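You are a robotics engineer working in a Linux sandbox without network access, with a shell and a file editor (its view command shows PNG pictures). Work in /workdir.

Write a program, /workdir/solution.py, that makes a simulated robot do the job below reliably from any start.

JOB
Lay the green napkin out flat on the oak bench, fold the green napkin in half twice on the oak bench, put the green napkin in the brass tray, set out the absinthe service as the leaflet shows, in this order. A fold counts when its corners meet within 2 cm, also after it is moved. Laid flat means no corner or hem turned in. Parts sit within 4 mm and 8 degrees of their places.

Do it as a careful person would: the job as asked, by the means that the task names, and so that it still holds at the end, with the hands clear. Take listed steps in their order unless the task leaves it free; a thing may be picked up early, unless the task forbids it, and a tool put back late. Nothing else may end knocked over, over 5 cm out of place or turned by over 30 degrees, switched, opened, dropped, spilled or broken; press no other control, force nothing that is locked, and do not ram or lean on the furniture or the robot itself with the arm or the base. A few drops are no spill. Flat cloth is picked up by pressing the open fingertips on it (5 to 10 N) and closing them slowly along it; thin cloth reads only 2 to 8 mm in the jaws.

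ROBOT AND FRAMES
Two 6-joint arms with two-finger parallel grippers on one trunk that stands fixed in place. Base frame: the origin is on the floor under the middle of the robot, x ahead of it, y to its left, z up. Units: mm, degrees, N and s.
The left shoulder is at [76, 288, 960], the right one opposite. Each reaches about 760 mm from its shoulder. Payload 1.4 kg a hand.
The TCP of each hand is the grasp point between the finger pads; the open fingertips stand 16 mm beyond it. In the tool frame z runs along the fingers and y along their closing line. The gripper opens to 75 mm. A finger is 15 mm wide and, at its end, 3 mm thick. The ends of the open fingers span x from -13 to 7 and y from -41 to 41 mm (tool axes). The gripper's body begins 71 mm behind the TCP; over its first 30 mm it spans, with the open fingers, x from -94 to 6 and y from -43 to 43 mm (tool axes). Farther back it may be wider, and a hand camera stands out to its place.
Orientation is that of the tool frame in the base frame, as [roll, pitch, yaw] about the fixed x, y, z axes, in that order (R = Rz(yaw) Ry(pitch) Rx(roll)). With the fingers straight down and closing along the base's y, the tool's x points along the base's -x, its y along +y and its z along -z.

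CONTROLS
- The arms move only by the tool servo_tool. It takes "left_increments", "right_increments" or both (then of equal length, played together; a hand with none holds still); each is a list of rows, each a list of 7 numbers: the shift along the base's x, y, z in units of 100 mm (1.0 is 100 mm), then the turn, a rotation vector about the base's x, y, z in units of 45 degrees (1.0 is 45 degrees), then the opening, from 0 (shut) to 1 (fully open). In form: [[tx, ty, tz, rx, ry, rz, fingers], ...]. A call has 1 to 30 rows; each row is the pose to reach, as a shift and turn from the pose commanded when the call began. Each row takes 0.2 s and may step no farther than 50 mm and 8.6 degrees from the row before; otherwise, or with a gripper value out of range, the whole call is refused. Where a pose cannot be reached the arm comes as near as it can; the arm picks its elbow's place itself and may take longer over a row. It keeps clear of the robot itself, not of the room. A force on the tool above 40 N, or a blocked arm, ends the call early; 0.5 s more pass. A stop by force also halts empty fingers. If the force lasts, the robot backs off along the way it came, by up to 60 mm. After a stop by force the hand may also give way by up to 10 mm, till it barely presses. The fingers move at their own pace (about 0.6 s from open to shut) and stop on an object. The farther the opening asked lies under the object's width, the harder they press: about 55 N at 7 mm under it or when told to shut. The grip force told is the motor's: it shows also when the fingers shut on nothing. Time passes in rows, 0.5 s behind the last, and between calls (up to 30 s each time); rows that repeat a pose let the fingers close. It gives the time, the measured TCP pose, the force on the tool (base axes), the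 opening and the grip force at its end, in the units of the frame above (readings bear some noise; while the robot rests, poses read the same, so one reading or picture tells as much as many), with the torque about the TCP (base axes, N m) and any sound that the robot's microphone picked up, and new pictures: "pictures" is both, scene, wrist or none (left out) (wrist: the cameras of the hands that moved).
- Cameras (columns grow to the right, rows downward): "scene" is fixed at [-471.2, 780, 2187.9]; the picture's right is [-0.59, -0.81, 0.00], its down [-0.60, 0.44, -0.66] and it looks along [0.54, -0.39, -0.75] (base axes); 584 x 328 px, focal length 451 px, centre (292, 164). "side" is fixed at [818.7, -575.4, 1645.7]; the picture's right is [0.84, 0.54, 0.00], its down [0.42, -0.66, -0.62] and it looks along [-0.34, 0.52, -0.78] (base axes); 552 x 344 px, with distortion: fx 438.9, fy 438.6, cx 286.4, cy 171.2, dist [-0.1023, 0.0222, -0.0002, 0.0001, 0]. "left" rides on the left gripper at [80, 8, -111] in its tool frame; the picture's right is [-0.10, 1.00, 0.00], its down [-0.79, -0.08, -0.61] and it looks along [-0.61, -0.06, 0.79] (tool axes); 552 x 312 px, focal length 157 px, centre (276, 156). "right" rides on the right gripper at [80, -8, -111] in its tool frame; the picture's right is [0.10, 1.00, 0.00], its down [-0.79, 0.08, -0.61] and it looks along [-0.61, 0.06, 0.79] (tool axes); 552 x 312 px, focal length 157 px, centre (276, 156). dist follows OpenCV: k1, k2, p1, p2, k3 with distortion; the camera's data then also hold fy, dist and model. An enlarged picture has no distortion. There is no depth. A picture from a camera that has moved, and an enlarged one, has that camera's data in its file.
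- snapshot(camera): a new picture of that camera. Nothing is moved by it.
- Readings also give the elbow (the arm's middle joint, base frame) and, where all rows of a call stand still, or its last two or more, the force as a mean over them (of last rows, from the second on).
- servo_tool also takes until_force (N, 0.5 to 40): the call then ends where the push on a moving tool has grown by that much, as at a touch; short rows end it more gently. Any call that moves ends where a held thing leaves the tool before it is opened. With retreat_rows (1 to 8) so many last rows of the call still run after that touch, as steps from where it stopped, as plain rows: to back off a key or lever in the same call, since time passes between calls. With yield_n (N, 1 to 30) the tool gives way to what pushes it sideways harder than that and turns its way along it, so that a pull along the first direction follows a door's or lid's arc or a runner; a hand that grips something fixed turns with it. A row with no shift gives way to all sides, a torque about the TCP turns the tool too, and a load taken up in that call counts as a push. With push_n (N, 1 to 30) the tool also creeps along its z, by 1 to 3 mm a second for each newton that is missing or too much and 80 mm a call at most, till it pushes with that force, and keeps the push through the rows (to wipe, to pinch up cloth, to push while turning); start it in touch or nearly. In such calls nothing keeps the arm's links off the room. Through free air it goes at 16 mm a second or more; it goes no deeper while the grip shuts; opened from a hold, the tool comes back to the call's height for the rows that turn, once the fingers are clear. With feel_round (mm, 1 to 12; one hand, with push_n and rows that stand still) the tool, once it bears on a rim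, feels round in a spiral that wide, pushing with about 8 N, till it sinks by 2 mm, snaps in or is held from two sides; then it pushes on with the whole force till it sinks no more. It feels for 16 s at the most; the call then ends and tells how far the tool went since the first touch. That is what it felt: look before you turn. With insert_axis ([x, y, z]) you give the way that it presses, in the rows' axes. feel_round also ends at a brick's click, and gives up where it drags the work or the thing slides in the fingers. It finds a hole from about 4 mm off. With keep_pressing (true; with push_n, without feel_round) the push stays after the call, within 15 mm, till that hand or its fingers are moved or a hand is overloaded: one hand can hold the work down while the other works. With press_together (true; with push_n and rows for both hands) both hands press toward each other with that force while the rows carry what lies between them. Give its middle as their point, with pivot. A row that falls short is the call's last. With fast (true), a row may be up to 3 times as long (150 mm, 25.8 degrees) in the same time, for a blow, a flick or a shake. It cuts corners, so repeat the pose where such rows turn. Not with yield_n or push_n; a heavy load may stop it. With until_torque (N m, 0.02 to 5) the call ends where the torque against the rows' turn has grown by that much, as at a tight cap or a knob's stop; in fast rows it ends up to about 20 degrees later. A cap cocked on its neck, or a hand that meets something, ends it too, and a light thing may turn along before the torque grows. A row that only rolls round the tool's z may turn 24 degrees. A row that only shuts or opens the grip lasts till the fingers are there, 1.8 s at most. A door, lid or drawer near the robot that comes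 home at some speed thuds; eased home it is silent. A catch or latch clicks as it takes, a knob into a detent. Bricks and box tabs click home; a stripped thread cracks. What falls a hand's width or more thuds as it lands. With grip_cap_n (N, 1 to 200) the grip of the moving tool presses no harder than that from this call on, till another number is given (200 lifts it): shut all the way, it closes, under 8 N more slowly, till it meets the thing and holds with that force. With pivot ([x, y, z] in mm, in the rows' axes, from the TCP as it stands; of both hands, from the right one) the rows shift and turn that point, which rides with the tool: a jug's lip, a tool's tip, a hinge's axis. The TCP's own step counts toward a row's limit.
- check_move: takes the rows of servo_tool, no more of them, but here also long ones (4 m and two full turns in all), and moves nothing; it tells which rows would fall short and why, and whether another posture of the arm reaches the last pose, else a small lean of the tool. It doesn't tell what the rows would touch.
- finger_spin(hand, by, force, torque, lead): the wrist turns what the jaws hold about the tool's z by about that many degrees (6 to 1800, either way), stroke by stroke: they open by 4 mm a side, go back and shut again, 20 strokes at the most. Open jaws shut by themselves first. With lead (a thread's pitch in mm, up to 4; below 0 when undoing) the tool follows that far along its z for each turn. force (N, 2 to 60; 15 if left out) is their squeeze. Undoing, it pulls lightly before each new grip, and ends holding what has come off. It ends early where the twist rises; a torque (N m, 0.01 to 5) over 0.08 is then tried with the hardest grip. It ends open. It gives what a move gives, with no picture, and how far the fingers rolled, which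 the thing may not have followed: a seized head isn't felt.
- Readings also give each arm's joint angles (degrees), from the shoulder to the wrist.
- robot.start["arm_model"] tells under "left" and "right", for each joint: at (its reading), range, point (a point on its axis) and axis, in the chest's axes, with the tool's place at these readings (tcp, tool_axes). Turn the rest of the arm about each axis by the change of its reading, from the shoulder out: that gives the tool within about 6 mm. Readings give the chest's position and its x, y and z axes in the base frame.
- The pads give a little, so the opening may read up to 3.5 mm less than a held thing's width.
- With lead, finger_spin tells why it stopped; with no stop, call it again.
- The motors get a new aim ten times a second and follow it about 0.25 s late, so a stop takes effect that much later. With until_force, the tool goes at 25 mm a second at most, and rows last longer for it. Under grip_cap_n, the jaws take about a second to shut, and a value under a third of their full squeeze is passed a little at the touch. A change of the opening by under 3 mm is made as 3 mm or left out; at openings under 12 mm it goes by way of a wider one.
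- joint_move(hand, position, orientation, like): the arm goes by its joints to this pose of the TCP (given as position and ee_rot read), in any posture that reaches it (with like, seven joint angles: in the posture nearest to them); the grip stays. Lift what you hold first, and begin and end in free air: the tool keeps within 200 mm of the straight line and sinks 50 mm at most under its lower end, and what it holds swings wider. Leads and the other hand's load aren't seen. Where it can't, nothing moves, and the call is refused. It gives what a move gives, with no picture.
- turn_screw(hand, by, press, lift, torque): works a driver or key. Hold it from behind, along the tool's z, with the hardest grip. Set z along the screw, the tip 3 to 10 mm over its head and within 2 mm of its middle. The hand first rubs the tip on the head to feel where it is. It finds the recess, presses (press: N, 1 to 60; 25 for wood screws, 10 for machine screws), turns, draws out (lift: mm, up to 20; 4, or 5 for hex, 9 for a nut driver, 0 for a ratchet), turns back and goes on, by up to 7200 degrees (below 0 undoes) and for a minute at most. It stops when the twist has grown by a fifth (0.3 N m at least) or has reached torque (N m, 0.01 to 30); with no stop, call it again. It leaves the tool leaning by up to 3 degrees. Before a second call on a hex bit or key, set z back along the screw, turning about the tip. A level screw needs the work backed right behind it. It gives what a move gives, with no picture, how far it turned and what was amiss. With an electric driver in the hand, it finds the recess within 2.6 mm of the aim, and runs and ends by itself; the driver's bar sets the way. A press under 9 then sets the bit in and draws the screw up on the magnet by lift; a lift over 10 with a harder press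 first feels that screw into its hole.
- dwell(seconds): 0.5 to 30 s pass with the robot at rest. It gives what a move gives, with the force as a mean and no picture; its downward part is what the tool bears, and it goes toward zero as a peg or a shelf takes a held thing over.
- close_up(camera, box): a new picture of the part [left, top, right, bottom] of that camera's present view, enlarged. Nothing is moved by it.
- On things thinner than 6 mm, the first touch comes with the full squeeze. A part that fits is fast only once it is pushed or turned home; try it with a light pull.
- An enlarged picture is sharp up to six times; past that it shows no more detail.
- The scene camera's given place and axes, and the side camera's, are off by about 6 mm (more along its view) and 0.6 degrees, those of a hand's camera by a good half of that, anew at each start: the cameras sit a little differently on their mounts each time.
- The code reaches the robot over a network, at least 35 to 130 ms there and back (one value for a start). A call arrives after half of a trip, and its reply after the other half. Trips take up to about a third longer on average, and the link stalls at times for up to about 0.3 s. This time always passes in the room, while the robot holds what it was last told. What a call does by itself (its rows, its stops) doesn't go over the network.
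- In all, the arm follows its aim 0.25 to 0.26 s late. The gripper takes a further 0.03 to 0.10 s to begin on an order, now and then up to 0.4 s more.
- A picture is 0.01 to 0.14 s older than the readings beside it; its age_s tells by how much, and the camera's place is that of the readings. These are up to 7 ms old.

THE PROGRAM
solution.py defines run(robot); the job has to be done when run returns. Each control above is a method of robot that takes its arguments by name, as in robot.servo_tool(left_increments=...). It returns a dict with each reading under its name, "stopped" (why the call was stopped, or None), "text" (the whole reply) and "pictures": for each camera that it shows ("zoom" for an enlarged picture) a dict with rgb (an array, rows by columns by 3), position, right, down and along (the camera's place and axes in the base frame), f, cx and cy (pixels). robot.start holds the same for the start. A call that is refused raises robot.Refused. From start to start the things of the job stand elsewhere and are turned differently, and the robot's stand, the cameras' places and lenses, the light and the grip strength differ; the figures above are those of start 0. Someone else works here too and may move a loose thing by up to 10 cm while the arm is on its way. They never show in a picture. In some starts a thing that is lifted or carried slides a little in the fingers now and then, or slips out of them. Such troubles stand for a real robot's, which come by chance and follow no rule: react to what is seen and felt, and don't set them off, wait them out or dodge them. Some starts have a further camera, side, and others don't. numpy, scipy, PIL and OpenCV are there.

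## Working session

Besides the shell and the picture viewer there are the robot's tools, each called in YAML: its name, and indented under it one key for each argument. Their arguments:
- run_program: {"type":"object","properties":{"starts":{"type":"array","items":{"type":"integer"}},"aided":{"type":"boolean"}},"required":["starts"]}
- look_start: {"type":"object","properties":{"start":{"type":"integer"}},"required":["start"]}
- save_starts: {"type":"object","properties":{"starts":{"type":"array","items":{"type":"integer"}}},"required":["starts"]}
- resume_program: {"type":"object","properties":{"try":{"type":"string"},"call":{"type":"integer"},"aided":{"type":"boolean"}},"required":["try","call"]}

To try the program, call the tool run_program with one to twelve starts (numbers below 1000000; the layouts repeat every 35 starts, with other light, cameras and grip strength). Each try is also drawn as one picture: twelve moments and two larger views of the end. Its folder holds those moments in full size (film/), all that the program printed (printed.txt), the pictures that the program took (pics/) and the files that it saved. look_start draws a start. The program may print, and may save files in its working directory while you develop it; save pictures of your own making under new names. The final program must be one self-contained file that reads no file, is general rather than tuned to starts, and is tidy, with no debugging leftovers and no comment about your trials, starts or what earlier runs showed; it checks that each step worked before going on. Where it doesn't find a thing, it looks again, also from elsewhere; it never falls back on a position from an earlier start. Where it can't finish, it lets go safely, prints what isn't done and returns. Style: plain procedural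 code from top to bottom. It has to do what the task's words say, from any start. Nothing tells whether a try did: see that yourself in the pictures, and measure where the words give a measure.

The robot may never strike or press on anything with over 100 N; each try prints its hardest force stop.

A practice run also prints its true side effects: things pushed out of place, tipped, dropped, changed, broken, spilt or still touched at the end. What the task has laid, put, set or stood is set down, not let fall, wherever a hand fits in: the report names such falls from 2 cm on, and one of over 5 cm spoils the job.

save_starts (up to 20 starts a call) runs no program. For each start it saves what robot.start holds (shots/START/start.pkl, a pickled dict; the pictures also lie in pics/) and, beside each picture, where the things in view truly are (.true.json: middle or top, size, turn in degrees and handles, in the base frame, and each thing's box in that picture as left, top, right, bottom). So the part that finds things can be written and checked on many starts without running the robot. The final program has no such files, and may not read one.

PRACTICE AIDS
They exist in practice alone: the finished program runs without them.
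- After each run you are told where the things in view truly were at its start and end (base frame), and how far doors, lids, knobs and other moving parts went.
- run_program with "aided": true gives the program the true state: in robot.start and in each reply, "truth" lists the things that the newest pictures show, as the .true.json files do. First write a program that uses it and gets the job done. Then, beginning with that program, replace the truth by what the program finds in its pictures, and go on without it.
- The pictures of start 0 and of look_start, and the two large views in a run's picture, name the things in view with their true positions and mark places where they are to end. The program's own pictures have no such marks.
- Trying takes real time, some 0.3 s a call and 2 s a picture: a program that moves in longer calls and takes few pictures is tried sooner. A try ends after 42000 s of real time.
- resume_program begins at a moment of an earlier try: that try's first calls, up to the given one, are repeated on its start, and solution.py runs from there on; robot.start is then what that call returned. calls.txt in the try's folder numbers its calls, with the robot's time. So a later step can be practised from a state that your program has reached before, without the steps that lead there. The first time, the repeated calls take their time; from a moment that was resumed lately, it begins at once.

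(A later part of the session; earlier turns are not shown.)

```bash
cd /workdir/dev; cat src/30_cloth.py
```

```text
# ---------------------------------------------------------------- handling cloth

def stances(plans):
    """Tool axes for each hand, with level fingertips, and their cost.

    A plan is the place on the bench, the headings allowed for the closing line, the best one first,
    and a place that the hand is to get to later with the turn about the upright that it will have made there.
    """
    options = {hand: ([arm["aim"][1]], np.zeros(1), balls(hand, *arm["aim"])[None]) for hand, arm in ARM.items()}
    for hand, (place, lines, later, spin) in plans.items():
        choices = [(touching(place, axes, 0), axes, abs(lean) / 2 + abs(wrap(line - lines[0], 180)))
                   for line in lines for quarter in (90, -90) for lean in range(-36, 37, 6)
                   for axes in [pointing(line + quarter, lean)]]
        costs = np.array([cost + strain(hand, *pose, alone=True) + max(0, abs(yaw_of(hand, pose) + spin - heading(later - SHOULDER[hand])) - 105)
                          for *pose, cost in choices])
        best = np.argsort(costs)[:40]
        options[hand] = [choices[k][1] for k in best], costs[best], np.array([balls(hand, *choices[k][:2]) for k in best])
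    (one, one_cost, a), (other, other_cost, b) = options.values()
    costs = one_cost[:, None] + other_cost + 3 * np.maximum(0, 32 - room_between(a[:, None], b))
    i, j = np.unravel_index(costs.argmin(), costs.shape)
    return dict(zip(options, (one[i], other[j]))), costs[i, j]


def touching(place, axes, opening):
    """The tool's place at which its fingertips, their middle over `place`, meet the bench."""
    tips = np.array([[x, y, 16] for x in (-9, 5) for y in (-opening / 2, opening / 2)]) @ axes.T
    return at_height(place - tips[tips[:, 2] < tips[:, 2].min() + 4].mean(0) * [1, 1, 0], BENCH - tips[:, 2].min())


def set_down(poses, force, margin=6):
    """Lowers the fingertips from over these poses onto the bench, anew where they land aside, and presses them on it."""
    aims, astray = {hand: place for hand, (place, _) in poses.items()}, list(poses)
    for _ in range(3):
        glide({hand: (aims[hand] + 15 * Z, poses[hand][1]) for hand in astray}, free=False)
        raise_by(astray, -12, 5, free=False)
        misses = {hand: (tool(hand)[0] - poses[hand][0]) * [1, 1, 0] for hand in astray}
        astray = [hand for hand, miss in misses.items() if abs(miss @ poses[hand][1][:, 1]) > margin]
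        if not astray:
            break
        for hand in astray:
            aims[hand] = aims[hand] - 0.7 * misses[hand]
    raise_by(poses, -3, push=-force * Z, free=False)


def work_fingers(ways, opening):
    """Slowly opens or shuts the pressed fingers, while each hand goes its way along the bench. The last 13 mm go in one step."""
    goals = {hand: (ARM[hand]["aim"][0] + way, ARM[hand]["aim"][1]) for hand, way in ways.items()}
    for _ in range(3):
        count = 1 + int(max(abs(ARM[hand]["opening"] - opening) for hand in ways) / 5)
        paths = {hand: [joints(hand, *pose) for pose in line(ARM[hand]["aim"], goals[hand], 35, count)] for hand in ways}
        grips = {hand: np.linspace(ARM[hand]["grip"], opening, count + 1)[1:] for hand in ways}
        reply = send({hand: orders_for(hand, path) for hand, path in paths.items()},
                     {hand: np.where(grip < 13, 13 * (opening > 0), grip) for hand, grip in grips.items()})
        if not reply["stopped"]:
            break
    for hand in ways:
        ARM[hand]["aim"] = goals[hand]


def ease_off(hands, height):
    raise_by(hands, 2, push=0 * Z, free=False)
    raise_by(hands, height - 2, free=False)


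def grip_ruck(hands):
    """Lifts the fingertips off the bench and grips the cloth between them, gently at first, then hard, and notes how thick it is."""
    ease_off(hands, 4)
    for cap in (6, 20, 200):
        for hand in hands:
            ARM[hand]["thickness"] = ARM[hand]["opening"]
        set_fingers(list(hands), 0, grip_cap_n=cap)
    for hand in [hand for hand in hands if ARM[hand]["opening"] > 5 and JOB["reply"][hand + "_gripper_force"] < 35]:
        log('   snap', hand, ARM[hand]['opening'])  #dev
        set_fingers(hand, ARM[hand]["opening"] + 5)
        set_fingers(hand, 0)
    raise_by(hands, 8, free=False)


def pinch(grips, width=50, force=3.5):
    """Pinches up the cloth with one hand or both: the inner finger pins it and the outer one sweeps it up.

    A grip is the place between the open fingertips and the tool's axes.
    """
    poses = {hand: (touching(place, axes, width), axes) for hand, (place, axes) in grips.items()}
    travel({hand: raised(hand, pose, BENCH + 100) for hand, pose in poses.items()}, grip=width)
    for extra in (0, 3):
        set_down(poses, force + extra)
        work_fingers({hand: ARM[hand]["inner"] * axes[:, 1] * (width - 15) / 2 for hand, (_, axes) in poses.items()}, 15)
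        jaws(poses, 'ruck')  #dev
        grip_ruck(poses)
        poses = {hand: pose for hand, pose in poses.items() if not holds(hand)}
        if not poses:
            break
        set_fingers(list(poses), width)
    raise_by(grips, 20, free=False)
    return not poses


def fingertips(hand):
    place, axes = tool(hand)
    return place + axes @ [-2, 0, 16]


def span():
    return length(tool("left")[0] - tool("right")[0])


def holds(hand):
    return 0.5 < ARM[hand]["opening"] < 20 and JOB["reply"][hand + "_gripper_force"] > 1.5


def course(start, stops):
    """The hands' poses on the way through stops, each giving every hand a place and the axes wished for, and the highest cost on it."""
    wished, poses, worst = start, [start], 0
    for stop in stops:
        count = max(1 + int(max(length(stop[hand][0] - wished[hand][0]) / 80, length(turn_of(stop[hand][1] @ wished[hand][1].T)) / 30)) for hand in stop)
        for wishes in zip(*(line(wished[hand], stop[hand], 0, count) for hand in stop)):
            found, cost = easiest(dict(zip(stop, wishes)), poses[-1])
            poses, worst = poses + [found], max(worst, cost)
        wished = stop
    return poses, worst


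def carry(stops, step=30):
    """Takes the hands together through stops, each giving every hand a place and the axes wished for."""
    poses, cost = course({hand: ARM[hand]["aim"] for hand in stops[0]}, stops)
    log('   carry cost', round(cost, 1)) if cost > 10 else None  #dev
    paths = {hand: [] for hand in stops[0]}
    for start, end in zip(poses, poses[1:]):
        count = max(len(line(start[hand], end[hand], step)) for hand in paths)
        for hand in paths:
            paths[hand] += line(start[hand], end[hand], step, count)
    return follow(paths, free=False)


def note_hold(hand, axes, inward):
    """Keeps in mind which finger is on the side of the cloth's body, which lies towards this heading, and how far askew it stands."""
    ARM[hand]["inner"] = np.sign(axes[:, 1] @ along(inward))
    ARM[hand]["askew"] = wrap(heading(axes[:, 1]) - inward, 180)


def facing(hand, way):
    """Upright axes at which the body of the held cloth lies towards this heading, as far as the wrist turns."""
    return pointing(np.clip(yaw_of(hand) + wrap(way + ARM[hand]["askew"] - 90 * ARM[hand]["inner"] - yaw_of(hand)), -120, 120))


def pair(x, z, apart, way=90):
    """A stop for both hands side by side over the lane, the cloth's body turned so far from straight ahead towards the other hand."""
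    return {hand: (np.array([x, JOB["lane"] + side * apart / 2, z]), facing(hand, -side * way)) for hand, side in SIDE.items()}


def stretch(x, z, apart, most=500):
    """Draws the hands apart till the cloth is taut between them. Returns its length there."""
    for apart in np.arange(apart + 25, most + 25, 25):
        carry([pair(x, z, apart, 70)])
        if apart - span() > 10:
            break
    return span()


def inside(corner, least):
    """The first spot on a corner's bisector, at least so far from its tip, at which there is room for a finger."""
    spots, posts = corner["tip"] + np.outer(least + np.arange(0, 90, 5), along(corner["inward"])), np.array(JOB["posts"])
    free = (spots[:, 0] > max(JOB["front"] + 12, 222)) & ((cdist(spots[:, :2], posts[:, :2]) - posts[:, 2]).min(1) > 20)
    return spots[free.argmax()]


def corner_grips(corners, way, width=50):
    """Grips a little inside these corners, so that their tips are not creased, and their cost. `way` is as for `pair`, where the cloth will be laid."""
    lines = {hand: corner["inward"] + corner["askew"] for hand, corner in corners.items()}
    spots = {hand: inside(corner, width - 25) + width / 2 * along(lines[hand]) for hand, corner in corners.items()}
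    axes, cost = stances({hand: (spots[hand], lines[hand] + np.array([0, -10, 10]), np.array([400, JOB["lane"] + 150 * SIDE[hand], 0]),
                                 wrap(-way * SIDE[hand] - corner["inward"])) for hand, corner in corners.items()})
    return {hand: (spots[hand], axes[hand]) for hand in corners}, cost


def take_corners(corners, way=45, width=50):
    """Pinches the cloth at flat corners. Tells whether all are held."""
    grips, cost = corner_grips(corners, way, width)
    log('   take', round(cost), *[desc(h, at_height(p, 751), a) for h, (p, a) in grips.items()])  #dev
    for hand, corner in corners.items():
        note_hold(hand, grips[hand][1], corner["inward"])
    return cost < 150 and pinch(grips, width)


def open_on_bench(ways, width):
    """From just over the bench: strokes the pinched ridges out flat with the opening fingers, while each hand goes its way."""
    set_fingers(list(ways), 13)
    raise_by(ways, -7, 4, push=-2.5 * Z, free=False)
    work_fingers(ways, width)
    ease_off(ways, 90)


def let_go(places, width=70):
    """Sets the held cloth down at these places and lets go of it."""
    inward = {hand: heading(ARM[hand]["inner"] * ARM[hand]["aim"][1][:, 1]) for hand in places}
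    poses = {}
    for hand, place in places.items():
        options = [pointing(inward[hand] - 90 * ARM[hand]["inner"] + spin, lean) for spin in (0, -15, 15, -30, 30) for lean in range(-36, 37, 6)]
        end = at_height(place, BENCH + 16) - width / 2 * along(inward[hand])
        axes = min(options, key=lambda axes: strain(hand, end, axes) + length(turn_of(axes @ ARM[hand]["aim"][1].T)) / 2)
        poses[hand] = touching(place, axes, 0), axes
    glide({hand: (place + 22 * Z, axes) for hand, (place, axes) in poses.items()}, 20, free=False)
    raise_by(places, -15, 5, free=False)
    open_on_bench({hand: -ARM[hand]["inner"] * axes[:, 1] * width / 2 for hand, (_, axes) in poses.items()}, width)


def survey(middle, half):
    """Pictures that show each quarter of this square, or each half of a small one, from two sides."""
    views = []
    for hand, side in SIDE.items():
        stand_back(other_hand(hand))
        for ahead in (-1, 1) if half > 170 else (0,):
            views += inspect(hand, square_round(middle + np.array([ahead, side, 0]) * half / 2 * abs(ahead), half * (1 - 0.35 * abs(ahead))), 2, 25, 350)
    return views


# ---------------------------------------------------------------- spreading the napkin

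DIAGONALS = (2, 0), (3, 1)


def find_napkin(middle, half):
    """The outline of the napkin in this square or beyond it. What has not been seen of it from two sides is looked at anew."""
    views = survey(middle, half)
    shape = outline(views)
    if shape is None:
        views = survey(np.array([430, JOB["lane"], BENCH]), 280)
        shape = outline(views)
    for _ in range(3):
        unseen = shape[0][shape[1] == UNSEEN] if shape else []
        if len(unseen) < 12:
            break
        spot = unseen[(cdist(unseen, unseen) < 100).sum(1).argmax()]
        hand = "left" if spot[1] > JOB["lane"] - 60 else "right"
        log('   unseen', len(unseen), spot.round())  #dev
        stand_back(other_hand(hand))
        views += inspect(hand, square_round(spot, 130), 2, 25, 330)
        shape = outline(views)
    if shape is None:
        raise Unfinished("the napkin is not to be seen")
    return shape


def shortfall(shape, tip):
    """How far the outline stays short of this tip, less what a tip that curls up accounts for."""
    distances = length(shape[0] - tip)
    gap = np.median(shape[1][distances < distances.min() + 12])
    return distances.min() - 1.5 * np.clip(gap - 6, 0, 5) * (gap < UNSEEN)


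def napkin_end(shape, corner):
    """The end of the nearly open napkin at a corner of its bounds. An end too blunt for a tip is a crease, with so much cloth missing beyond it."""
    points = shape[0]
    nearest, inward = length(points - corner).argmin(), heading(points.mean(0) - corner)
    deep, aside = along(np.array([inward, inward + 90])) @ points[length(points - points[nearest]) < 110].T
    hems = [fit_line(points[(nearest + way * np.arange(70, 170)) % len(points)]) for way in (1, -1)]
    tip = min(crossing(*hems), corner, key=lambda tip: length(points - tip).min())
    missing = length(points - tip).min()
    if np.ptp(aside[deep < deep.min() + 12]) < 43 or shortfall(shape, tip) < 8.5:
        return dict(corner_at(shape, points[nearest]), missing=0)
    crease = points[length(points - tip) < missing + 3].mean(0)
    inward += np.clip(wrap(heading(crease - tip) - inward), -25, 25) * (missing > 25)
    return dict(tip=crease - 5 * along(inward), inward=inward, fault=BLUNT, sharp=False, askew=0, missing=missing)


def napkin_ends(shape):
    """The four corners of the nearly open napkin: near right, far right, far left, near left."""
    corners = bounding_corners(shape)
    return [napkin_end(shape, corner) for corner in np.roll(corners, -np.argmin(corners @ [1, 1, 0]), 0)]


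def dents(shape, tips):
    """For each hem between these corners: a spot just inside the deepest dent of its outline, the heading inward, and the dent's depth."""
    found = []
    for start, end in zip(tips, np.roll(tips, -1, 0)):
        inward = np.cross(Z, unit(end - start))
        hem = shape[0][length(shape[0] - (start + end) / 2) < NAPKIN / 3]
        depths = np.r_[(hem - start) @ inward, 0]
        found.append(dict(tip=np.r_[hem, [(start + end) / 2]][depths.argmax()] + 15 * inward, inward=heading(inward), fault=depths.max(), missing=0))
    return found


def lies_flat(shape):
    """Tells whether this outline is that of the whole napkin, with no corner or hem turned in."""
    tips = four_corners(shape)
    short, sides = np.array([shortfall(shape, tip) for tip in tips]), length(tips - np.roll(tips, 1, 0))
    log('   flat?', round(area(shape[0]) / NAPKIN ** 2, 3), tips[:, :2].round().tolist(), short.round(), sides.round(), [round(c['fault']) for c in dents(shape, tips)])  #dev
    return (area(shape[0]) > 0.94 * NAPKIN ** 2 and short.max() < 11 and abs(sides - NAPKIN).max() < 14
            and max(dent["fault"] for dent in dents(shape, tips)) < 11 and not any(end["missing"] for end in napkin_ends(shape)))


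def put_down():
    """Lays what the hands hold of the napkin down along the lane and lets go of it."""
    hands = [hand for hand in SIDE if holds(hand) and ARM[hand]["aim"][0][2] > 830]
< truncated lines 298-374 >
...rner


def take_heap(shape, side):
    """Takes the crumpled napkin into the left hand by its end towards the heading `side`, by its upper folds alone if that can be."""
    middle = shape[0].mean(0)
    end = shape[0][np.argmax((shape[0] - middle) @ along(side))]
    inward = heading(middle - end)
    place = end + 30 * along(inward)
    axes = stances({"left": (place, inward + np.array([0, 20, -20]), place, 0)})[0]["left"]
    note_hold("left", axes, inward)
    travel({"left": (touching(place, axes, 50) + 110 * Z, axes)}, grip=50)
    for farther, height in ((0, 15), (12, 12), (4, 7)):
        move("left", *(touching(place + farther * along(inward), axes, 50) + up * Z for up in (55, height)), step=20, grip=50, free=False)
        set_fingers("left", 0, rows=2)
        log('   bite', ARM['left']['opening'], holds('left'))  #dev
        raise_by(["left"], 40)
        if holds("left"):
            return True
    return pinch({"left": (place + 15 * along(inward), axes)}, 60, 4)


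def trail_out(foot, path):
    """Takes the left hand over the napkin's foot and on to the left, by a path of ways and heights. Returns the corner that trails, or None."""
    axes = facing("left", -90)
    stand_back("right")
    carry([{"left": (at_height(foot + way * Y, z), turn(-25 * X * (z < 950)) @ axes)} for way, z in path], 25)
    spy('dragged', (400, JOB['lane'] + 50, 780), 290); mark('dragged')  #dev
    if not holds("left"):
        return None
    return trailing_corner("right", foot + 70 * Y, 140, -90, lambda tip: tip[1] < min(fingertips("left")[1] - 190, 150))


def take_first_corner(shape, side, first):
    """Draws the napkin out with the left hand, till it ends in a corner that the right hand can take. Tells whether it did.

    The left hand takes it beside the corner `first` or another flat one, or else by its end towards the heading `side`.
    A tight heap is first drawn out low, so that its undermost corner stays flat.
    """
    heap = area(shape[0]) < 0.21 * NAPKIN ** 2
    corners = [first] if first else [corner for corner in flat_corners(shape)[:3] if corner["fault"] < 5 and not heap]
    places = [place for way in (1, -1) for corner in corners for place in [beside(corner, way)] if corner_grips({"left": place}, 90)[1] < 60]
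    stand_back("right")
    if not (any(take_layer("left", place, 90) == 1 for place in places[:2]) or take_heap(shape, side)):
        return False
    low = shape[0][shape[0][:, 1].argmin()] - 30 * X, ((150, 1000), (340, 890))
    high = np.array([380, min(JOB["lane"] - 140, 0), 0]), ((190, 1000), (140, 1220), (0, 1220), (15, 1165), (145, 1100), (350, 880))
    for trail in [low] * heap + [high, high]:
        corner = trail_out(*trail)
        if not holds("left"):
            return False
        if corner and (corner["fault"] < 7 or corner["sharp"]) and take_trailing("right", corner)[0] == 1:
            return True
    return take_trailing("right", corner)[0] == 1


def take_second_corner():
    """Stretches the napkin between the hands and lays it down, so that it ends in a corner next to the right hand's. Tells whether the left hand got that."""
    carry([pair(380, 1080, 280)])
    apart = stretch(380, 1080, 280) - 15
    nap(f'taut {apart:.0f}')  #dev
    if not all(map(holds, SIDE)):
        return False
    near = max(JOB["front"] + 80, 255)
    carry([pair(near + way, z, apart) for way, z in ((0, 1080), (10, 1035), (140, 970), (295, 790))], 25)
    set_fingers("left", 60)
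    raise_by(["left"], 90)
    spy('triangle', (420, JOB['lane'], 760), 290); mark('triangle')  #dev
    layers, corner = take_trailing("left", trailing_corner("left", (near + 70, JOB["lane"] - 50), 150, 180,
                                                           lambda tip: tip[0] < near + 200 and 170 < length(tip - fingertips("right")) < 350))
    if layers > 1:
        take_corners({"left": dict(corner, tip=corner["tip"] + 50 * along(corner["inward"]))})
    return all(map(holds, SIDE))


def flat_pairs(shape):
    """Neighbouring corners for the two hands, each pair with the side to which the cloth lies from them and with its fault."""
    corners, pairs = [corner for corner in flat_corners(shape) if corner["fault"] < 6.5], []
    if area(shape[0]) > 0.62 * NAPKIN ** 2:
        corners += [end for end in napkin_ends(shape) if end["sharp"] or length(bounding_corners(shape) - end["tip"]).min() < 50]
    for left, right in ((left, right) for left in corners for right in corners):
        hem = left["tip"] - right["tip"]
        back = np.sign(along(left["inward"])[0])
        if (280 < length(hem) < NAPKIN + 15 and abs(heading(hem) - 90) < 40 and abs(wrap(left["inward"] - heading(hem) + 180 - 45 * back)) < 30
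                and abs(wrap(right["inward"] - heading(hem) + 45 * back)) < 30):
            cost = corner_grips({"left": left, "right": right}, 90 - 45 * back)[1]
            pairs += [({"left": left, "right": right}, back, max(left["fault"], right["fault"]) + cost / 25)] if cost < 150 else []
    return pairs


def dragging(hand, spots):
    """The easiest tool axes for the shut fingertips on and over these spots of the bench, and their cost."""
    out = heading(spots[0] - SHOULDER[hand])
    options = [(pointing(out + spin, lean, out + aside), lean / 2 + abs(spin) / 20)
               for spin in range(-105, 106, 35) for lean in (0, 12, 22, 32, 40, 46) for aside in (0, -35, 35)[:1 + lean]]
    costs = [cost + max(strain(hand, touching(spot, axes, 0) + up * Z, axes, alone=True) for spot in spots for up in (0, 50)) for axes, cost in options]
    return options[np.argmin(costs)][0], min(costs)


def press_on(spots, ways, backs):
    """Comes down from behind these spots of the napkin and presses the shut fingers on them, ready to go their ways. Tells whether the arms can."""
    found = {hand: dragging(hand, [spots[hand], spots[hand] + backs[hand], spots[hand] + ways[hand]]) for hand in SIDE}
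    axes = {hand: axes for hand, (axes, _) in found.items()}
    log('   stroke', *[f"{found[h][1]:.0f} {ways[h][:2].round()} " + desc(h, at_height(spots[h], 751), axes[h]) for h in axes])  #dev
    places = {hand: touching(spots[hand], axes[hand], 0) for hand in SIDE}
    if max(cost for _, cost in found.values()) > 90 or clearance({hand: (places[hand] + backs[hand], axes[hand]) for hand in SIDE}) < 0:
        return False
    travel({hand: (places[hand] + backs[hand] + 60 * Z, axes[hand]) for hand in SIDE}, grip=0)
    glide({hand: (places[hand] + backs[hand] + 12 * Z, axes[hand]) for hand in SIDE}, free=False)
    glide({hand: (places[hand] + 5 * Z, axes[hand]) for hand in SIDE}, 10, free=False)
    raise_by(SIDE, -5, push=-3 * Z, free=False)
    return True


def likely_tip(corner):
    """Where a corner's tip would lie if the cloth were flat, as a guess between its being turned under and its being pleated."""
    return corner["tip"] - corner["missing"] / 2 * along(corner["inward"])


def stroke(corners, goals):
    """Draws two opposite corners or hems of the napkin to their goals, and no farther apart: a hard pull would raise a ridge.

    Tells whether the arms could get at them.
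    """
    ways = {hand: (goals[hand] - likely_tip(corners[hand])) * [1, 1, 0] for hand in SIDE}
    backs = {hand: 25 * along(corner["inward"]) for hand, corner in corners.items()}
    if not any(press_on({hand: inside(corner, depth) for hand, corner in corners.items()}, ways, backs) for depth in (20, 45, 70)):
        return False
    way = unit(goals["left"] - goals["right"])
    wanted = length(tool("left")[0] + ways["left"] - tool("right")[0] - ways["right"])
    shift(ways, 7, free=False)
    lack = np.inf
    while 2 < wanted - span() < 0.45 * lack:
        lack = min(wanted - span(), 25)
        shift({hand: side * lack / 2 * way for hand, side in SIDE.items()}, 4, free=False)
        log('   pulled', round(lack), round(wanted - span()))  #dev
    ease_off(SIDE, 50)
    return True


def square_for(tips, middle):
    """Where the napkin's four corners are to be: as near to these tips as can be with its middle about there."""
    bearings = np.array([-135, -45, 45, 135])
    spin = np.clip(np.mean(wrap(heading((tips - tips.mean(0)).T) - bearings)), -3, 3)
    return np.clip(tips.mean(0), middle - (0, 8, 0), middle + (18, 12, 0)) + (NAPKIN / 2 ** 0.5 - 2) * along(bearings + spin)


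def smooth_out(shape, middle):
    """Draws the ridges out of the open napkin and the napkin to about this middle, by its diagonals and its hems. Returns its outline.

    A diagonal is drawn only once if one of its corners is turned in; such a corner looks blunt, or the pull on it narrows the napkin.
    """
    done, spoilt = [], set()
    for count, least in enumerate((0.66, 0.72, 0.76, 0.84, 0.92, 0.96, 0.96)):
        ends = napkin_ends(shape)
        tips = np.array([likely_tip(end) for end in ends])
        goals = square_for(tips, middle)
        lacks = {pair: NAPKIN * 2 ** 0.5 - length(tips[pair[0]] - tips[pair[1]]) for pair in DIAGONALS}
        log('   lacks', np.round(list(lacks.values())), [int(e['sharp']) for e in ends], [int(e['missing']) for e in ends], length(goals - tips).round())  #dev
        smooth = max(lacks.values()) < min(7 + 2 * count, 13) and sum(lacks.values()) < 12 + 2 * count
        if area(shape[0]) < least * NAPKIN ** 2 or lies_flat(shape) and smooth and length(goals - tips).max() < 20:
            break
        spoilt |= {pair for pair in done[-1:] if done.count(pair) > 1 and lacks.get(pair, 0) > 12 and sum(lacks.values()) > 50}
        whole = [pair for pair in DIAGONALS if pair not in spoilt and all(ends[k]["sharp"] for k in pair)]
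        wanting = [pair for pair in DIAGONALS if len(whole) == 2 or lacks[pair] > 12 and pair not in (done[-1:] if pair in whole else done)]
        wanting.sort(key=lambda pair: (pair not in whole, 4 * done[-2:].count(pair) ** 2 - lacks[pair] - length(goals - tips)[list(pair)].max() / 4))
        options = [(pair, {hand: ends[k] for hand, k in zip(SIDE, pair)}, dict(zip(SIDE, goals[list(pair)]))) for pair in wanting]
        hems = dict(zip(SIDE, dents(shape, tips)[2::-2]))
        if len(whole) == 2 and len(done) % 3 == 2 and max(hem["fault"] for hem in hems.values()) >= BLUNT:
            options.insert(0, (None, hems, {hand: hem["tip"] - hem["fault"] * along(hem["inward"]) for hand, hem in hems.items()}))
        for pair, corners, places in options:
            if stroke(corners, places):
                break
        else:
            break
        corners_(spy('stroked', (420, JOB['lane'], 760), 290)); say(JOB['robot'].truth['green napkin']['lies_open'], end=' ')  #dev
        shape, done = find_napkin(middle, 210), done + [pair]
    return shape


def untuck(hand, corner):
    """Pinches the top layer inside the crease of a corner that is turned under and carries it inward, till the fold behind it pushes the corner open.

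    Returns the corner as it is then to be stroked, with the fingers on its crease, and how much farther its tip lies.
    """
    inward, tail = along(corner["inward"]), corner["missing"] + 21
    stand_back(other_hand(hand))
    if not take_corners({hand: dict(corner, tip=corner["tip"] - 5 * inward)}, -SIDE[hand] * corner["inward"]):
        return corner, 0
    low = ARM[hand]["aim"][0] - 32 * Z
    path = (0, max(0.85 * tail, 32)), (0.4 * tail, 0.55 * tail), (tail, 0.4 * tail), (2 * tail + 10, 8), (1.8 * tail, 6)
    move(hand, *(low + way * inward + height * Z for way, height in path), step=10, free=False)
    set_fingers(hand, 20)
    raise_by([hand], 50, free=False)
    spy('opened', at_height(fingertips(hand), 740), 120); say('untuck', hand[0], int(corner['missing']), end=' ')  #dev
    return dict(corner, tip=at_height(fingertips(hand), BENCH) - 39 * inward, missing=0), tail - 39


def with_turned_hem(ends):
    """These four corners; if one side is too short, its near end stands for the crease along which the next hem is turned under."""
    tips = np.array([end["tip"] for end in ends])
    sides = length(np.roll(tips, -1, 0) - tips)
    near, far = sorted((sides.argmin(), (sides.argmin() + 1) % 4), key=lambda k: tips[k] @ along(-20))
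    if NAPKIN - sides.min() > 11 and not any(end["missing"] for end in ends):
        inward = heading(unit(tips[far] - tips[near]) + 0.4 * along(ends[near]["inward"]))
        tip = tips[near] + 15 * along(ends[near]["inward"]) - 16 * along(inward)
        ends[near] = dict(ends[near], tip=tip, inward=inward, missing=NAPKIN - sides.min())
    return ends


def open_corners(shape, middle):
    """Smooths the nearly open napkin out and opens those of its corners and hems that are turned under. Returns its outline."""
    opened = []
    while True:
        shape = smooth_out(shape, middle)
        ends = with_turned_hem(napkin_ends(shape))
        tucked = [k for k, end in enumerate(ends) if 0 < end["missing"] < 90 and opened.count(k) < 2]
        if lies_flat(shape) or not tucked or len(opened) > 3 or area(shape[0]) < 0.8 * NAPKIN ** 2:
            return shape
        k = min(tucked, key=opened.count)
        pair, goals = DIAGONALS[k % 2], square_for(np.array([likely_tip(end) for end in ends]), middle)
        JOB['shape'] = shape; mark('tucked')  #dev
        ends[k], beyond = untuck("left" if k > 1 else "right", ends[k])
        goals[k] += beyond * along(ends[k]["inward"])
        stroke({hand: ends[j] for hand, j in zip(SIDE, pair)}, dict(zip(SIDE, goals[list(pair)])))
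        corners_(spy('untucked', (420, JOB['lane'], 760), 290))  #dev
        shape, opened = find_napkin(middle, 210), opened + [k]


def spread_napkin(shape, first=None):
    """Lays the napkin of this outline out flat in the lane, by the corner `first` if one is given. Returns its outline then."""
    middle, used = np.array([max(JOB["front"] + 215, 430), JOB["lane"], BENCH]), []
    for side in (60, 90, 40, 110, 60, 90, 40, 110, None):
        shape = open_corners(shape, middle)
        if lies_flat(shape):
            return shape
        if time.time() - T0 > JOB['limit']: side = None  #dev
        if side is None:
            raise Unfinished("the napkin does not lie flat")
        corners, back, _ = min(flat_pairs(shape), key=lambda option: option[2] + 3 * used.count(option[1]), default=(None, 1, 0))
        if area(shape[0]) < 0.56 * NAPKIN ** 2 and (first or len(used) > 1):
            corners, back = None, 1
        used = used + [back] if corners else [1]
        log('== pass', side, 'pair' if corners else 'heap', back, _)  #dev
        if take_corners(corners, 90 - 45 * back) if corners else take_first_corner(shape, side, first) and take_second_corner():
            lay_out(back)
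        else:
            put_down()
        t = spy('free', (420, JOB['lane'], 760), 290); corners_(t); mark('free'); say('pair' if corners else 'heap', back, JOB['robot'].truth['green napkin']['lies_open'], end=' ')  #dev
        shape, first = find_napkin(middle, 220), None
```

```bash
cd /workdir/dev; cat src/35_fold.py; cat off.py; cat zz.py
```

```text
# ---------------------------------------------------------------- folding

def crease_ends(corners, inside):
    """The spots for both hands, a little inside the middles of the napkin's left and right hems."""
    middles = (corners + np.roll(corners, 1, 0)) / 2
    first = np.argmax(middles[:, 1])
    way = unit(middles[first] - middles[first - 2])
    return {"left": middles[first] - inside * way, "right": middles[first - 2] + inside * way}


def hem_distances(hand, spot, across):
    """How far this hand's camera shows the far hem, the near hem and its own side's hem to be from a spot at the crease's end."""
    view, inward, asides = look(hand), -SIDE[hand] * across, np.arange(40, 130, 4)
    ends = [edge_distance(view, spot, way * np.cross(across, Z), -way * SIDE[hand] * asides, 100, 240) for way in (1, -1)]
    log('   hems', hand, np.round(ends, 1))  #dev
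    return *ends, edge_distance(view, spot, -inward, np.r_[-asides, asides], -25, 50)


def off_middle(hand, across, advance=0):
    """How far the fingertips have to go ahead to stand so far beyond the middle between the near hem and the far hem."""
    far, near, _ = hem_distances(hand, fingertips(hand), across)
    return np.nan_to_num((far - near) / 2 + advance)


def take_crease(corners):
    """Pinches the flat napkin at both ends of its middle line. Tells whether both halves hang evenly from the hands; if not, they let go again.

    A hand from which one half hangs longer aims farther towards that half from then on.
    """
    inside = 16
    spots = crease_ends(corners, inside)
    across = unit(spots["left"] - spots["right"])
    ahead = np.cross(across, Z)
    axes = {hand: min((pointing(heading(across), lean) for lean in range(-30, 31, 6)),
                      key=lambda axes: strain(hand, at_height(spot + 8 * SIDE[hand] * across, BENCH + 12), axes, alone=True) + 100 * (1 + axes[2, 2]))
            for hand, spot in spots.items()}
    travel({hand: (at_height(spots[hand], BENCH + 85), axes[hand]) for hand in SIDE}, grip=50)
    t0 = nap('before')  #dev
    for hand, side in SIDE.items():
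        far, near, edge = hem_distances(hand, spots[hand], across)
        if np.isnan(far + near + edge):
            return False
        spots[hand] = spots[hand] + ((far - near) / 2 + ARM[hand]["advance"]) * ahead + (edge - inside) * side * across
    astray = list(SIDE)
    for last in (False, False, False, True):
        set_down({hand: (touching(spots[hand], axes[hand], 50), axes[hand]) for hand in astray}, 4, 2.5)
        errors = {hand: off_middle(hand, across, ARM[hand]["advance"]) for hand in astray}
        say('set', *[h[0] + str(int(2 * (e - ARM[h]['advance']))) for h, e in errors.items()], end=' ')  #dev
        astray = [hand for hand, error in errors.items() if abs(error) > 2.3]
        if last or not astray:
            break
        spots.update({hand: fingertips(hand) + errors[hand] * ahead for hand in astray})
        ease_off(astray, 12)
    work_fingers({hand: 0 * Z for hand in SIDE}, 15)
    grip_ruck(SIDE)
    log('   moved', ((nap('pinched') - t0) @ ahead).round(), [ARM[h]['opening'] for h in SIDE])  #dev
    raise_by(SIDE, 15, free=False)
    errors = {hand: off_middle(hand, across) for hand in SIDE}
    say('tent', [int(2 * e) for e in errors.values()], end=' '); mark('pinched')  #dev
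    uneven = [hand for hand in SIDE if abs(errors[hand]) > 6]
    if all(map(holds, SIDE)) and not uneven:
        return True
    for hand in uneven:
        ARM[hand]["advance"] += 4 * np.sign(errors[hand])
    raise_by(SIDE, -20, 10, free=False)
    open_on_bench({hand: 0 * Z for hand in SIDE}, 70)
    return False


def trailing(crease, tilt):
    """Tool axes that close across a crease of this heading, their tips tilted towards its right."""
    return turn(-tilt * along(crease)) @ pointing(crease)


def lay_over():
    """The first fold: lifts the napkin by its middle line and lays both halves down together, their hems to the far side.

    The hems meet the bench at a very shallow slope, so that even curled corners are swept out.
    """
    half = span() / 2
    lifted = {hand: (at_height(ARM[hand]["aim"][0], BENCH + 212), ARM[hand]["aim"][1]) for hand in SIDE}
    steps = (635, 192, 10), (630, 178, 10), (470, 149, 10), (400, 90, 20), (338, 20, 30), (323, 12, 30)
    stops = [lifted] + [{hand: (np.array([x, JOB["lane"] + 15 + side * half, BENCH + 16 + height]), trailing(90, tilt)) for hand, side in SIDE.items()}
                        for x, height, tilt in steps]
    carry(stops[:2], 20); stops = stops[2:]; t = nap('hung'); log('   hang', 167, [(fingertips(h)[2] - t[length(t - fingertips(h)) < 250, 2]).round() for h in SIDE])  #dev
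    carry(stops, 20)


def leave_crease(hand):
    shift({hand: 6 * Z}, grip=46, free=False)
    shift({hand: 35 * Z - 40 * X}, 12, free=False)
    raise_by([hand], 80)


def mismatch(middle):
    """By what angle round the middle the upper corners are short of the lower ones, and how much farther out they are; None if they can't be told apart."""
    shape = outline(inspect("right", square_round(middle + (190, -160, 0), 100), 2, 20, 290))
    if shape is None:
        return None
    upper, lower = (at_height(farthest(shape[0], way) - middle, 0) for way in (-12, -74))
    say('mis', round(heading(upper) - heading(lower), 1), round(length(upper) - length(lower)), end='; '); log('   tips', (upper + middle)[:2], (lower + middle)[:2]); show('left', 'roll'); nap('rolling')  #dev
    return (heading(upper) - heading(lower) - 1.6, length(upper) - length(lower)) if 15 < length(upper - lower) < 130 else None


def roll_over():
    """The second fold: the left hand swings its end of the crease low round the middle, till the corners that trail after it meet the others.

    Tells whether the hand kept its hold.
    """
    start, end = ARM["left"]["aim"][0], ARM["right"]["aim"][0]
    middle = (start + end) / 2 - 2 * X
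    first, angle, radius = heading(start - middle), 165, length(end - middle) + 8

    def stop(angle, height, radius):
        return {"left": (middle + np.sqrt(radius ** 2 - height ** 2) * along(first - angle) + height * Z, trailing(90 - angle, np.interp(angle, [0, 45], [30, -35])))}

    stops = [stop(now, np.interp(now, [0, 25, 135, angle], [0, 40, 40, 16]), np.interp(now, [0, angle], [length(start - middle), radius]))
             for now in np.linspace(0, angle, 17)[1:]]
    carry(stops[:6], 15)
    leave_crease("right")
    stand_back("right")
    carry(stops[6:], 15)
    mark('rolling')  #dev
    short = 183 - angle
    for spare in (6.5, 0):
        short, out = mismatch(middle) or (short, 0)
        change = np.clip(-1.2 * out, -18, 18) * (abs(out) > 3)
        swing = short - spare - 0.15 * change
        carry([stop(angle + share * swing, 14 + up, radius + share ** 0.3 * change) for share, up in ((0.5, 6 + abs(change)), (1, 0))], 8)
        angle, radius, short = angle + swing, radius + change, spare
    carry([stop(angle, 6, radius)], 8)
    held = holds("left")
    stand_back("right")
    show('left', 'rolled'); mark('rolled')  #dev
    leave_crease("left")
    return held


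def is_quarter(shape):
    """Tells whether this outline is that of the napkin folded twice with its corners together."""
    corners = bounding_corners(shape)
    sides, short = length(corners - np.roll(corners, 1, 0))[:2], cdist(corners, shape[0]).min(1)
    log('   quarter?', sides.round(), short.round(), round(area(shape[0]) / sides.prod(), 3)); say('box', sides.astype(int), int(short.max()), end='; ')  #dev
    return sides.min() > NAPKIN / 2 - 9 and sides.max() < NAPKIN / 2 + 18 and short.max() < 18


def fold_twice(shape):
    """Folds the flat napkin in half twice. Returns its outline then."""
    if take_crease(four_corners(shape)):
        lay_over()
        t = spy('strip'); say('strip', length(t - np.roll(t, 1, 0)).astype(int), end='; '); mark('strip')  #dev
        if all(map(holds, SIDE)) and roll_over():
            say('fold', spread(spy('quarter', (400, JOB['lane'] - 60, 750), 180)), end='; '); mark('quarter')  #dev
            return find_napkin(np.array([402, JOB["lane"] - 78, BENCH]), 130)
        set_fingers(list(SIDE), 60)
        raise_by(SIDE, 60)
    return find_napkin(np.array([420, JOB["lane"], BENCH]), 220)


def fold_napkin(heap):
    """Lays the napkin, which lies round there, out flat and folds it, anew if its corners do not meet. Returns its outline."""
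    shape, first = find_napkin(heap, 160), None
    for _ in range(4):
        if _ and area(shape[0]) < 0.56 * NAPKIN ** 2 and not JOB.get('refold'): return shape  #dev
        shape = spread_napkin(shape, first)
        JOB['shape'] = shape; mark('flat'); say('FLAT', end='; ')  #dev
        shape = fold_twice(shape)
        if is_quarter(shape):
            return shape
        first = napkin_ends(shape)[1] if area(shape[0]) < 0.56 * NAPKIN ** 2 else None
    raise Unfinished("the napkin's corners do not meet")


# ---------------------------------------------------------------- the tray

def see_tray(near):
    """The tray's middle and heading, seen by the left hand from over this place, or from elsewhere."""
    for middle, half in ((near, 190), (near, 280), (np.array([400, 420, BENCH]), 330)):
        middle, yaw, score = find_tray(inspect("left", square_round(middle, half), 2, 18, 2.1 * half))
        log('   tray', middle.round(), yaw, round(score, 2))  #dev
        if score > 0.3:
            return middle, yaw
    raise Unfinished("the tray is not to be seen")


def rim_posts(middle, yaw):
    edge = np.linspace(-1, 1, 8)
    return [(*(middle + 120 * (i * along(yaw) + j * along(yaw + 90)))[:2], 8, TRAY_RIM) for i in edge for j in edge if max(abs(i), abs(j)) == 1]


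def slide_tray(goal):
    """Draws the tray along the bench to the goal, with the shut fingers hooked behind its wall where that turns it toward its first heading."""
    for margin in (20, 20, 25, 30, 40, None):
        middle, yaw = JOB["tray"]
        way = (goal - middle) * [1, 1, 0]
        if length(way) < (margin or 45):
            return
        if not margin:
            raise Unfinished("the tray does not slide")
        normal = along(yaw + 90 * round((heading(way) - yaw) / 90))
        follows = 1 - np.exp(-length(way) / 177)  # the share by which a drawn thing lines up with the pull
        spin = np.clip(wrap(JOB["home"][1] - yaw, 90), -20 * follows, 20 * follows)
        hook = along(heading(way) - spin / follows)
        hook = 113 * normal + np.cross(Z, normal) * np.clip(113 * np.cross(normal, hook)[2] / (normal @ hook), -90, 90)
        wall, way = at_height(middle, 765) + hook, way + turn(follows * wrap(heading(way) - heading(hook)) * Z) @ hook - hook
        axes = min((pointing(heading(normal) + spin, lean) for spin in (90, -90) for lean in (0, -12, 12, -24, 24)),
                   key=lambda axes: sum(strain("left", spot, axes) for spot in (wall, wall + way)) + 100 * (1 + axes[2, 2]))
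        travel({"left": (wall - 13 * normal + 90 * Z, axes)}, grip=0)
        raise_by(["left"], -90, 20)
        move("left", wall + way + 9 * unit(way), step=12, free=False)
        show('left', 'slid')  #dev
        shift({"left": 8 * Z - 12 * unit(way)}, 10, free=False)
        raise_by(["left"], 90)
        JOB["tray"] = see_tray(goal)


def parking_place(middle, yaw):
    """Where the tray is out of the lane and clear of the other things."""
    y = max(middle[1], JOB["lane"] + 228 + 120 * abs(along(yaw)).sum())
    posts = np.array(JOB["posts"])
    for x in np.arange(max(middle[0], JOB["front"] + 170), max(JOB["front"] + 110, 320), -10):
        if (cdist(np.array(rim_posts(np.array([x, y, 0]), yaw))[:, :2], posts[:, :2]) - posts[:, 2]).min() > 15:
            break
    return np.array([x, y, TRAY_RIM])


def take_closed_corner(tip, inward):
    """Pins the folded napkin inside its closed corner with one finger and sweeps the corner up against it with the other."""
    width = 50
    spot = tip + (35 - width / 2) * along(inward)
    axes = turn(4 * along(inward - 90)) @ stances({"left": (spot, [inward], JOB["tray"][0], -20)})[0]["left"]
    pose = touching(spot, axes, 0) + 2 * Z, axes
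    travel({"left": (pose[0] + 80 * Z, axes)}, grip=width)
    set_down({"left": pose}, 4, 3)
    work_fingers({"left": (width - 15) / 2 * along(inward)}, 15)
    raise_by(["left"], 0.5, push=-2 * Z, free=False)
    set_fingers("left", 0, grip_cap_n=6)
    say('bite', ARM['left']['opening'], end='/'); jaws(['left'], 'bite')  #dev
    grip_ruck(["left"])
    say(ARM['left']['opening'], end=' ')  #dev
    return holds("left")


def trailed(path, bearing):
    """The headings that the towed napkin's diagonal takes at the points of this path."""
    bearings = []
    for step in np.diff(path, axis=0):
        bearing += np.degrees(np.sin(np.radians(heading(step) - bearing)) * length(step) / 140)
        bearings.append(bearing)
    return np.array(bearings)


def tow(bearing, middle, yaw):
    """Draws the folded napkin, low and by the corner that the left hand holds, over the rim and square into the tray."""
    place, axes = ARM["left"]["aim"]
    arrival = 103 + wrap(yaw + 45 - 103, 90)
    start, end = at_height(place, 0), at_height(middle, 0) + 103 * along(arrival + 5)
    shares = np.linspace(0, 1, 25)[:, None]
    paths = [(1 - shares) ** 2 * start + 2 * shares * (1 - shares) * (end - arm * length(end - start) * along(arrival + lead)) + shares ** 2 * end
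             for lead in range(-60, 61) for arm in [np.interp(lead, [25, 60], [0.5, 0.95])]]
    path = min(paths, key=lambda path: abs(trailed(path, bearing)[-1] + 6 - arrival))
    heights = np.interp(np.arange(1, 25), [0, 3, 20, 24], [16, 45, 45, 18])
    log('   tow', arrival, trailed(path, bearing)[::4].round(), path[::4, :2].round().tolist())  #dev
    carry([{"left": (at_height(point, BENCH + 16 + height), turn((now - bearing) * Z) @ axes)}
           for point, height, now in zip(path[1:], heights, trailed(path, bearing))][2::3], 14)
    return arrival


def tuck_in(corners, middle, yaw):
    """Presses the shut fingers on that corner of the folded napkin which lies farthest out of the tray, and draws it in."""
    sides = along(np.array([yaw, yaw + 90]))
    offsets = (corners - middle) @ sides.T
    offset = offsets[abs(offsets).max(1).argmax()]
    spot = next(spot for spot in np.linspace(offset, offsets.mean(0), 20)[4:] if abs(spot).max() < 95)
    spot, way = at_height(middle, BENCH) + spot @ sides, (np.sign(offset) * NAPKIN / 4 - offset) @ sides
    axes = dragging("left", [spot, spot + way])[0]
    travel({"left": (touching(spot, axes, 0) + 70 * Z, axes)}, grip=0)
    raise_by(["left"], -58, 15, free=False)
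    raise_by(["left"], -6, push=-3 * Z, free=False)
    shift({"left": 0.85 * way}, 7, free=False)
    ease_off(["left"], 70)


def put_in_tray(shape):
    """Takes the folded napkin into the tray and sees that it lies inside it."""
    bearing = 135
    stand_back("right")
    for _ in range(5):
        JOB["tray"] = middle, yaw = see_tray(JOB["tray"][0])
        corners = four_corners(shape)
        near, reach = corners.mean(0), abs((shape[0] - middle) @ along(np.array([yaw, yaw + 90])).T).max()
        log('   in tray?', round(reach)); is_quarter(shape) if _ else None  #dev
        if reach < TRAY[0] / 2:
            return
        if length(near - middle) < 75:
            tuck_in(corners, middle, yaw)
        else:
            tip = corners[np.argmax(corners @ along(bearing))]
            bearing = heading(tip - near)
            if take_closed_corner(tip, bearing + 180):
                mark('took')  #dev
                bearing = tow(bearing, middle, yaw)
            set_fingers("left", 40)
            shift({"left": 25 * Z + 10 * along(bearing)}, 12, free=False)
            raise_by(["left"], 90)
            near = fingertips("left") - 110 * along(bearing)
        say('tow', spread(spy('tray', middle, 180)), end='; '); mark('towed')  #dev
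        shape = outline(inspect("left", square_round(near, 170), 2, 20, 380)) or find_napkin(np.array([400, JOB["lane"] + 100, BENCH]), 260)
    raise Unfinished("the napkin is not wholly in the tray")
"""offline diagnosis of a final-build run: rebuilds views + calibration from pics, writes o####.png for each survey"""
import sys,glob,json,os,pickle
import lib
from lib import *
def pic(f):
    c=json.load(open(f[:-3]+'json')); c={k:np.array(v) if isinstance(v,list) else v for k,v in c.items()}; c['rgb']=cv2.imread(f)[...,::-1].copy(); return c
def views_of(run,force=None):
    d=f'/workdir/runs/{run}'
    class R: start=pickle.load(open('/workdir/shots/0/start.pkl','rb'))
    wake(R)
    fs=sorted((int(os.path.basename(f).split('_')[0]),f) for f in glob.glob(d+'/pics/*.png')); V=[]
    for n,f in fs:
        if n==0: continue
        c=pic(f); opts=[]
        for h in SIDE:
            sh,sp=ARM[h]['mount']; ax=camera_axes(c)@sp.T; q=joints(h,c['position']-ax@sh,ax)
            opts.append((min((q-RANGE[:,0]).min(),(RANGE[:,1]-q).min()),h,q))
        V.append(dict(n=n,opts=opts,name=f.split('_')[-1][:-4],rgb=c['rgb'],f=c['f'],centre=np.array([c['cx'],c['cy']])-.5,play=np.zeros(6),opening=75))
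    def setq(v,h):
        q=[o for o in v['opts'] if o[1]==h][0][2]; v.update(hand=h,q=q+slack(h,q,np.zeros(6))); v.pop('clear',0); return update_view(v)
    cal=[setq(v,v['name']) for v in V[:24]]
    for v in cal: o=V[V.index(v)^1] if 0 else cal[[w['n'] for w in cal].index(v['n'])^1]; v['other']=balls(o['hand'],*o['tool'])
    if os.path.exists(d+'/cal.pkl'):
        for h,(a,b) in pickle.load(open(d+'/cal.pkl','rb')).items(): ARM[h].update(offset=a,mount_error=b)
        for v in cal: update_view(v)
    else:
        print('agree',fit_calibration(cal)); pickle.dump({h:(a['offset'],a['mount_error']) for h,a in ARM.items()},open(d+'/cal.pkl','wb'))
    learn_bench(cal)
    # which hand: by the bench's grain
    g=level_grid((200,-300),(750,600),3.0,BENCH); G=[grain(v,g) for v in cal]; ref=sum(a*b for a,b in G)/np.maximum(sum(b*1. for a,b in G),1)
    for v in V[24:]:
        hs=[v['name']] if v['name'] in SIDE else [o[1] for o in v['opts'] if o[0]>-3] or list(SIDE)
        if force: hs=[force]
        if len(hs)>1: hs=[max(hs,key=lambda h:(lambda a,b:(a*b*ref).sum())(*grain(setq(v,h),g)))]
        setq(v,hs[0])
    return V
def draw(views,tag,lane=125):
    sh=outline(views); low,high,cell=(170,lane-300),(720,lane+280),1.5
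    g=level_grid(low,high,cell,BENCH+1)
    im=sum(np.clip(sample(v['rgb'],project(v,g))*1.2,0,255)*seen(v,g)[...,None] for v in views)/np.maximum(sum(seen(v,g)*1. for v in views),1)[...,None]
    k=im[...,1]>im[...,0]+15; im=np.where(k[...,None],np.clip(im+2.5*(im[...,1:2]-np.median(im[k,1]))+20,0,255),im) if k.any() else im
    im=im.astype(np.uint8)[::-1,::-1].copy(); px=lambda p:(int((high[1]-p[1])/cell),int((high[0]-p[0])/cell)); txt=''
    if sh is not None:
        for p,gp in zip(*sh): cv2.circle(im,px(p),0,(0,0,255) if gp<3 else (0,255,255) if gp<6 else (255,255,0) if gp<12 else (255,0,0),-1)
        a=area(sh[0])/NAPKIN**2; tag+=f' {a:.2f}'
        if a>.6:
            e=napkin_ends(sh); tips=np.array([likely_tip(x) for x in e]); fc=four_corners(sh)
            txt=f"lacks {[int(NAPKIN*2**.5-length(tips[i]-tips[j])) for i,j in DIAGONALS]} sharp {[int(x['sharp']) for x in e]} miss {[int(x['missing']) for x in e]} short {int(cdist(fc,sh[0]).min(1).max())} sides {int(abs(length(fc-np.roll(fc,1,0))-NAPKIN).max())} dent {int(max(x['fault'] for x in dents(sh,fc)))} {'FLAT' if lies_flat(sh) else ''}"
    cv2.putText(im,tag,(3,22),0,.8,(255,255,0),2); return im,tag+' '+txt,sh
def surveys(V):
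    k=24
    while k+8<=len(V):
        if [v['hand'][0] for v in V[k:k+8]]==list('llllrrrr') and V[k+7]['n']-V[k]['n']<45 and all(v['name']=='zoom' for v in V[k:k+8]): yield V[k:k+8]; k+=8
        else: k+=1
if __name__=='__main__':
    for run in sys.argv[1:]:
        print(run); V=views_of(run)
        for s in surveys(V):
            im,txt,_=draw(s,f"#{s[-1]['n']}"); print(txt.replace(', ',',')); cv2.imwrite(f"/workdir/runs/{run}/o{s[-1]['n']:04d}.png",im[...,::-1])
import sys
from common import *
cols,w=int(sys.argv[1]),int(sys.argv[2]); ims=[]
for a in sys.argv[3:]:
    r,rg=a.split('@'); lo,hi=map(int,rg.split(':'))
    for f in sorted(glob.glob(f'/workdir/runs/{r}/pics/*.png'),key=lambda f:int(os.path.basename(f).split('_')[0])):
        if lo<=int(os.path.basename(f).split('_')[0])<=hi:
            im=cv2.imread(f)[...,::-1]; im=cv2.resize((255*(im/255.)**.75).astype(np.uint8),(w,int(w*.565)),interpolation=cv2.INTER_AREA); cv2.putText(im,r[-4:]+' '+os.path.basename(f)[:-4],(3,14),0,.45,(255,255,0),1); ims.append(im)
while len(ims)%cols: ims.append(ims[0]*0)
save('z',tile(ims,cols)); print(len(ims))
```

```bash
cd /workdir/dev; sed -n 296,376p src/30_cloth.py
```

```text
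    """Lays what the hands hold of the napkin down along the lane and lets go of it."""
    hands = [hand for hand in SIDE if holds(hand) and ARM[hand]["aim"][0][2] > 830]
    for hand in SIDE.keys() - hands:
        set_fingers(hand, 60)
        raise_by([hand], max(1, 880 - ARM[hand]["aim"][0][2]))
        stand_back(hand)
    if hands:
        stops = [pair(x, z, min(span(), 300) if len(hands) == 2 else 100) for x, z in ((330, 1000), (540, 790))]
        carry([{hand: stop[hand] for hand in hands} for stop in stops])
        set_fingers(hands, 60)
        raise_by(hands, 70)


def lay_out(back):
    """Stretches the napkin between two neighbouring corners and lays it out, trailing to the far side (`back` 1) or the near one (-1).

    Its hem meets the bench at a shallow slope, so that it is swept out and not tucked under; so do the held corners, the other way.
    """
    carry([pair(400, 1000, 240, 70), pair(400, 1130, 240, 70)])
    apart = stretch(400, 1130, 230) - 6
    spy(f'taut {apart:.0f}', (400, JOB['lane'], 900), 330)  #dev
    if not all(map(holds, SIDE)):
        return put_down()
    start = np.clip(JOB["front"] + 455, 640, 655) if back > 0 else max(JOB["front"] + 20, 215)
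    carry([pair(start - back * way, z, apart - narrow, 90 - back * spin) for way, z, narrow, spin in
           ((0, 1110, 0, 20), (15, 1075, 0, 20), (115, 1032, 0, 25), (310, 815, 0, 45), (262, 768, 50, 45), (320, 765, 0, 45))], 20)
    spy('swept', (420, JOB['lane'], 760), 290)  #dev
    if not all(map(holds, SIDE)):
        return put_down()
    let_go({hand: ARM[hand]["aim"][0] for hand in SIDE})


def trailing_corner(hand, middle, half, way, fits):
    """The corner of the napkin that this hand sees round there and whose tip fits, else its end that way; None if there is neither.

    The right hand is to pinch it along the furrows that run to the left hand, the left hand so far in that the tip stays free.
    """
    views, corner = [], None
    for count in (3, 2):
        views += inspect(hand, square_round(middle, half), count)
        shape = outline(views)
        ends = [point for point in shape[0] if fits(point)] if shape else []
        if not ends:
            half += 70
            continue
        log('   corners', [(c['tip'][:2].round().tolist(), round(c['inward']), round(float(c['fault']), 1)) for c in flat_corners(shape)[:4]])  #dev
        corner = next((corner for corner in flat_corners(shape) if corner["fault"] < 7 and fits(corner["tip"])), corner_at(shape, farthest(np.array(ends), way)))
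        if corner["fault"] < 6:
            break
        middle, half = corner["tip"] + 30 * along(corner["inward"]), 90
    if corner and hand == "right":
        return dict(corner, askew=np.clip(wrap(96 - corner["inward"]), -30, 30))
    return corner and dict(corner, tip=corner["tip"] + 8 * along(corner["inward"]))


def take_layer(hand, corner, way=45):
    """Pinches the napkin at a corner. Returns how many layers the hand got; of more than one it lets go again."""
    if not take_corners({hand: corner}, way):
        return 0
    if ARM[hand]["opening"] < 2.35 and not 2.45 < ARM[hand]["thickness"] < 5:
        return 1
    say('doubled', hand, end=' ')  #dev
    let_go({hand: ARM[hand]["aim"][0]})
    return 2


def beside(corner, side):
    """A place near a corner, to be pinched like one, that lies off the napkin's diagonal and so far in that only the top layer comes up."""
    return dict(corner, tip=corner["tip"] + 58 * along(corner["inward"] + 45 * side) + 30 * along(corner["inward"]), askew=0)


def take_trailing(hand, corner):
    """Pinches one layer of the napkin at a corner, which is looked at anew if the hand comes up empty. Returns the number of layers and the corner."""
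    layers = take_layer(hand, corner) if corner else 0
    if corner and not layers:
        tip = corner["tip"]
        corner = trailing_corner(hand, tip, 110, corner["inward"] + 180, lambda point: length(point - tip) < 110)
        layers = take_layer(hand, corner) if corner else 0
    return layers, corner
```

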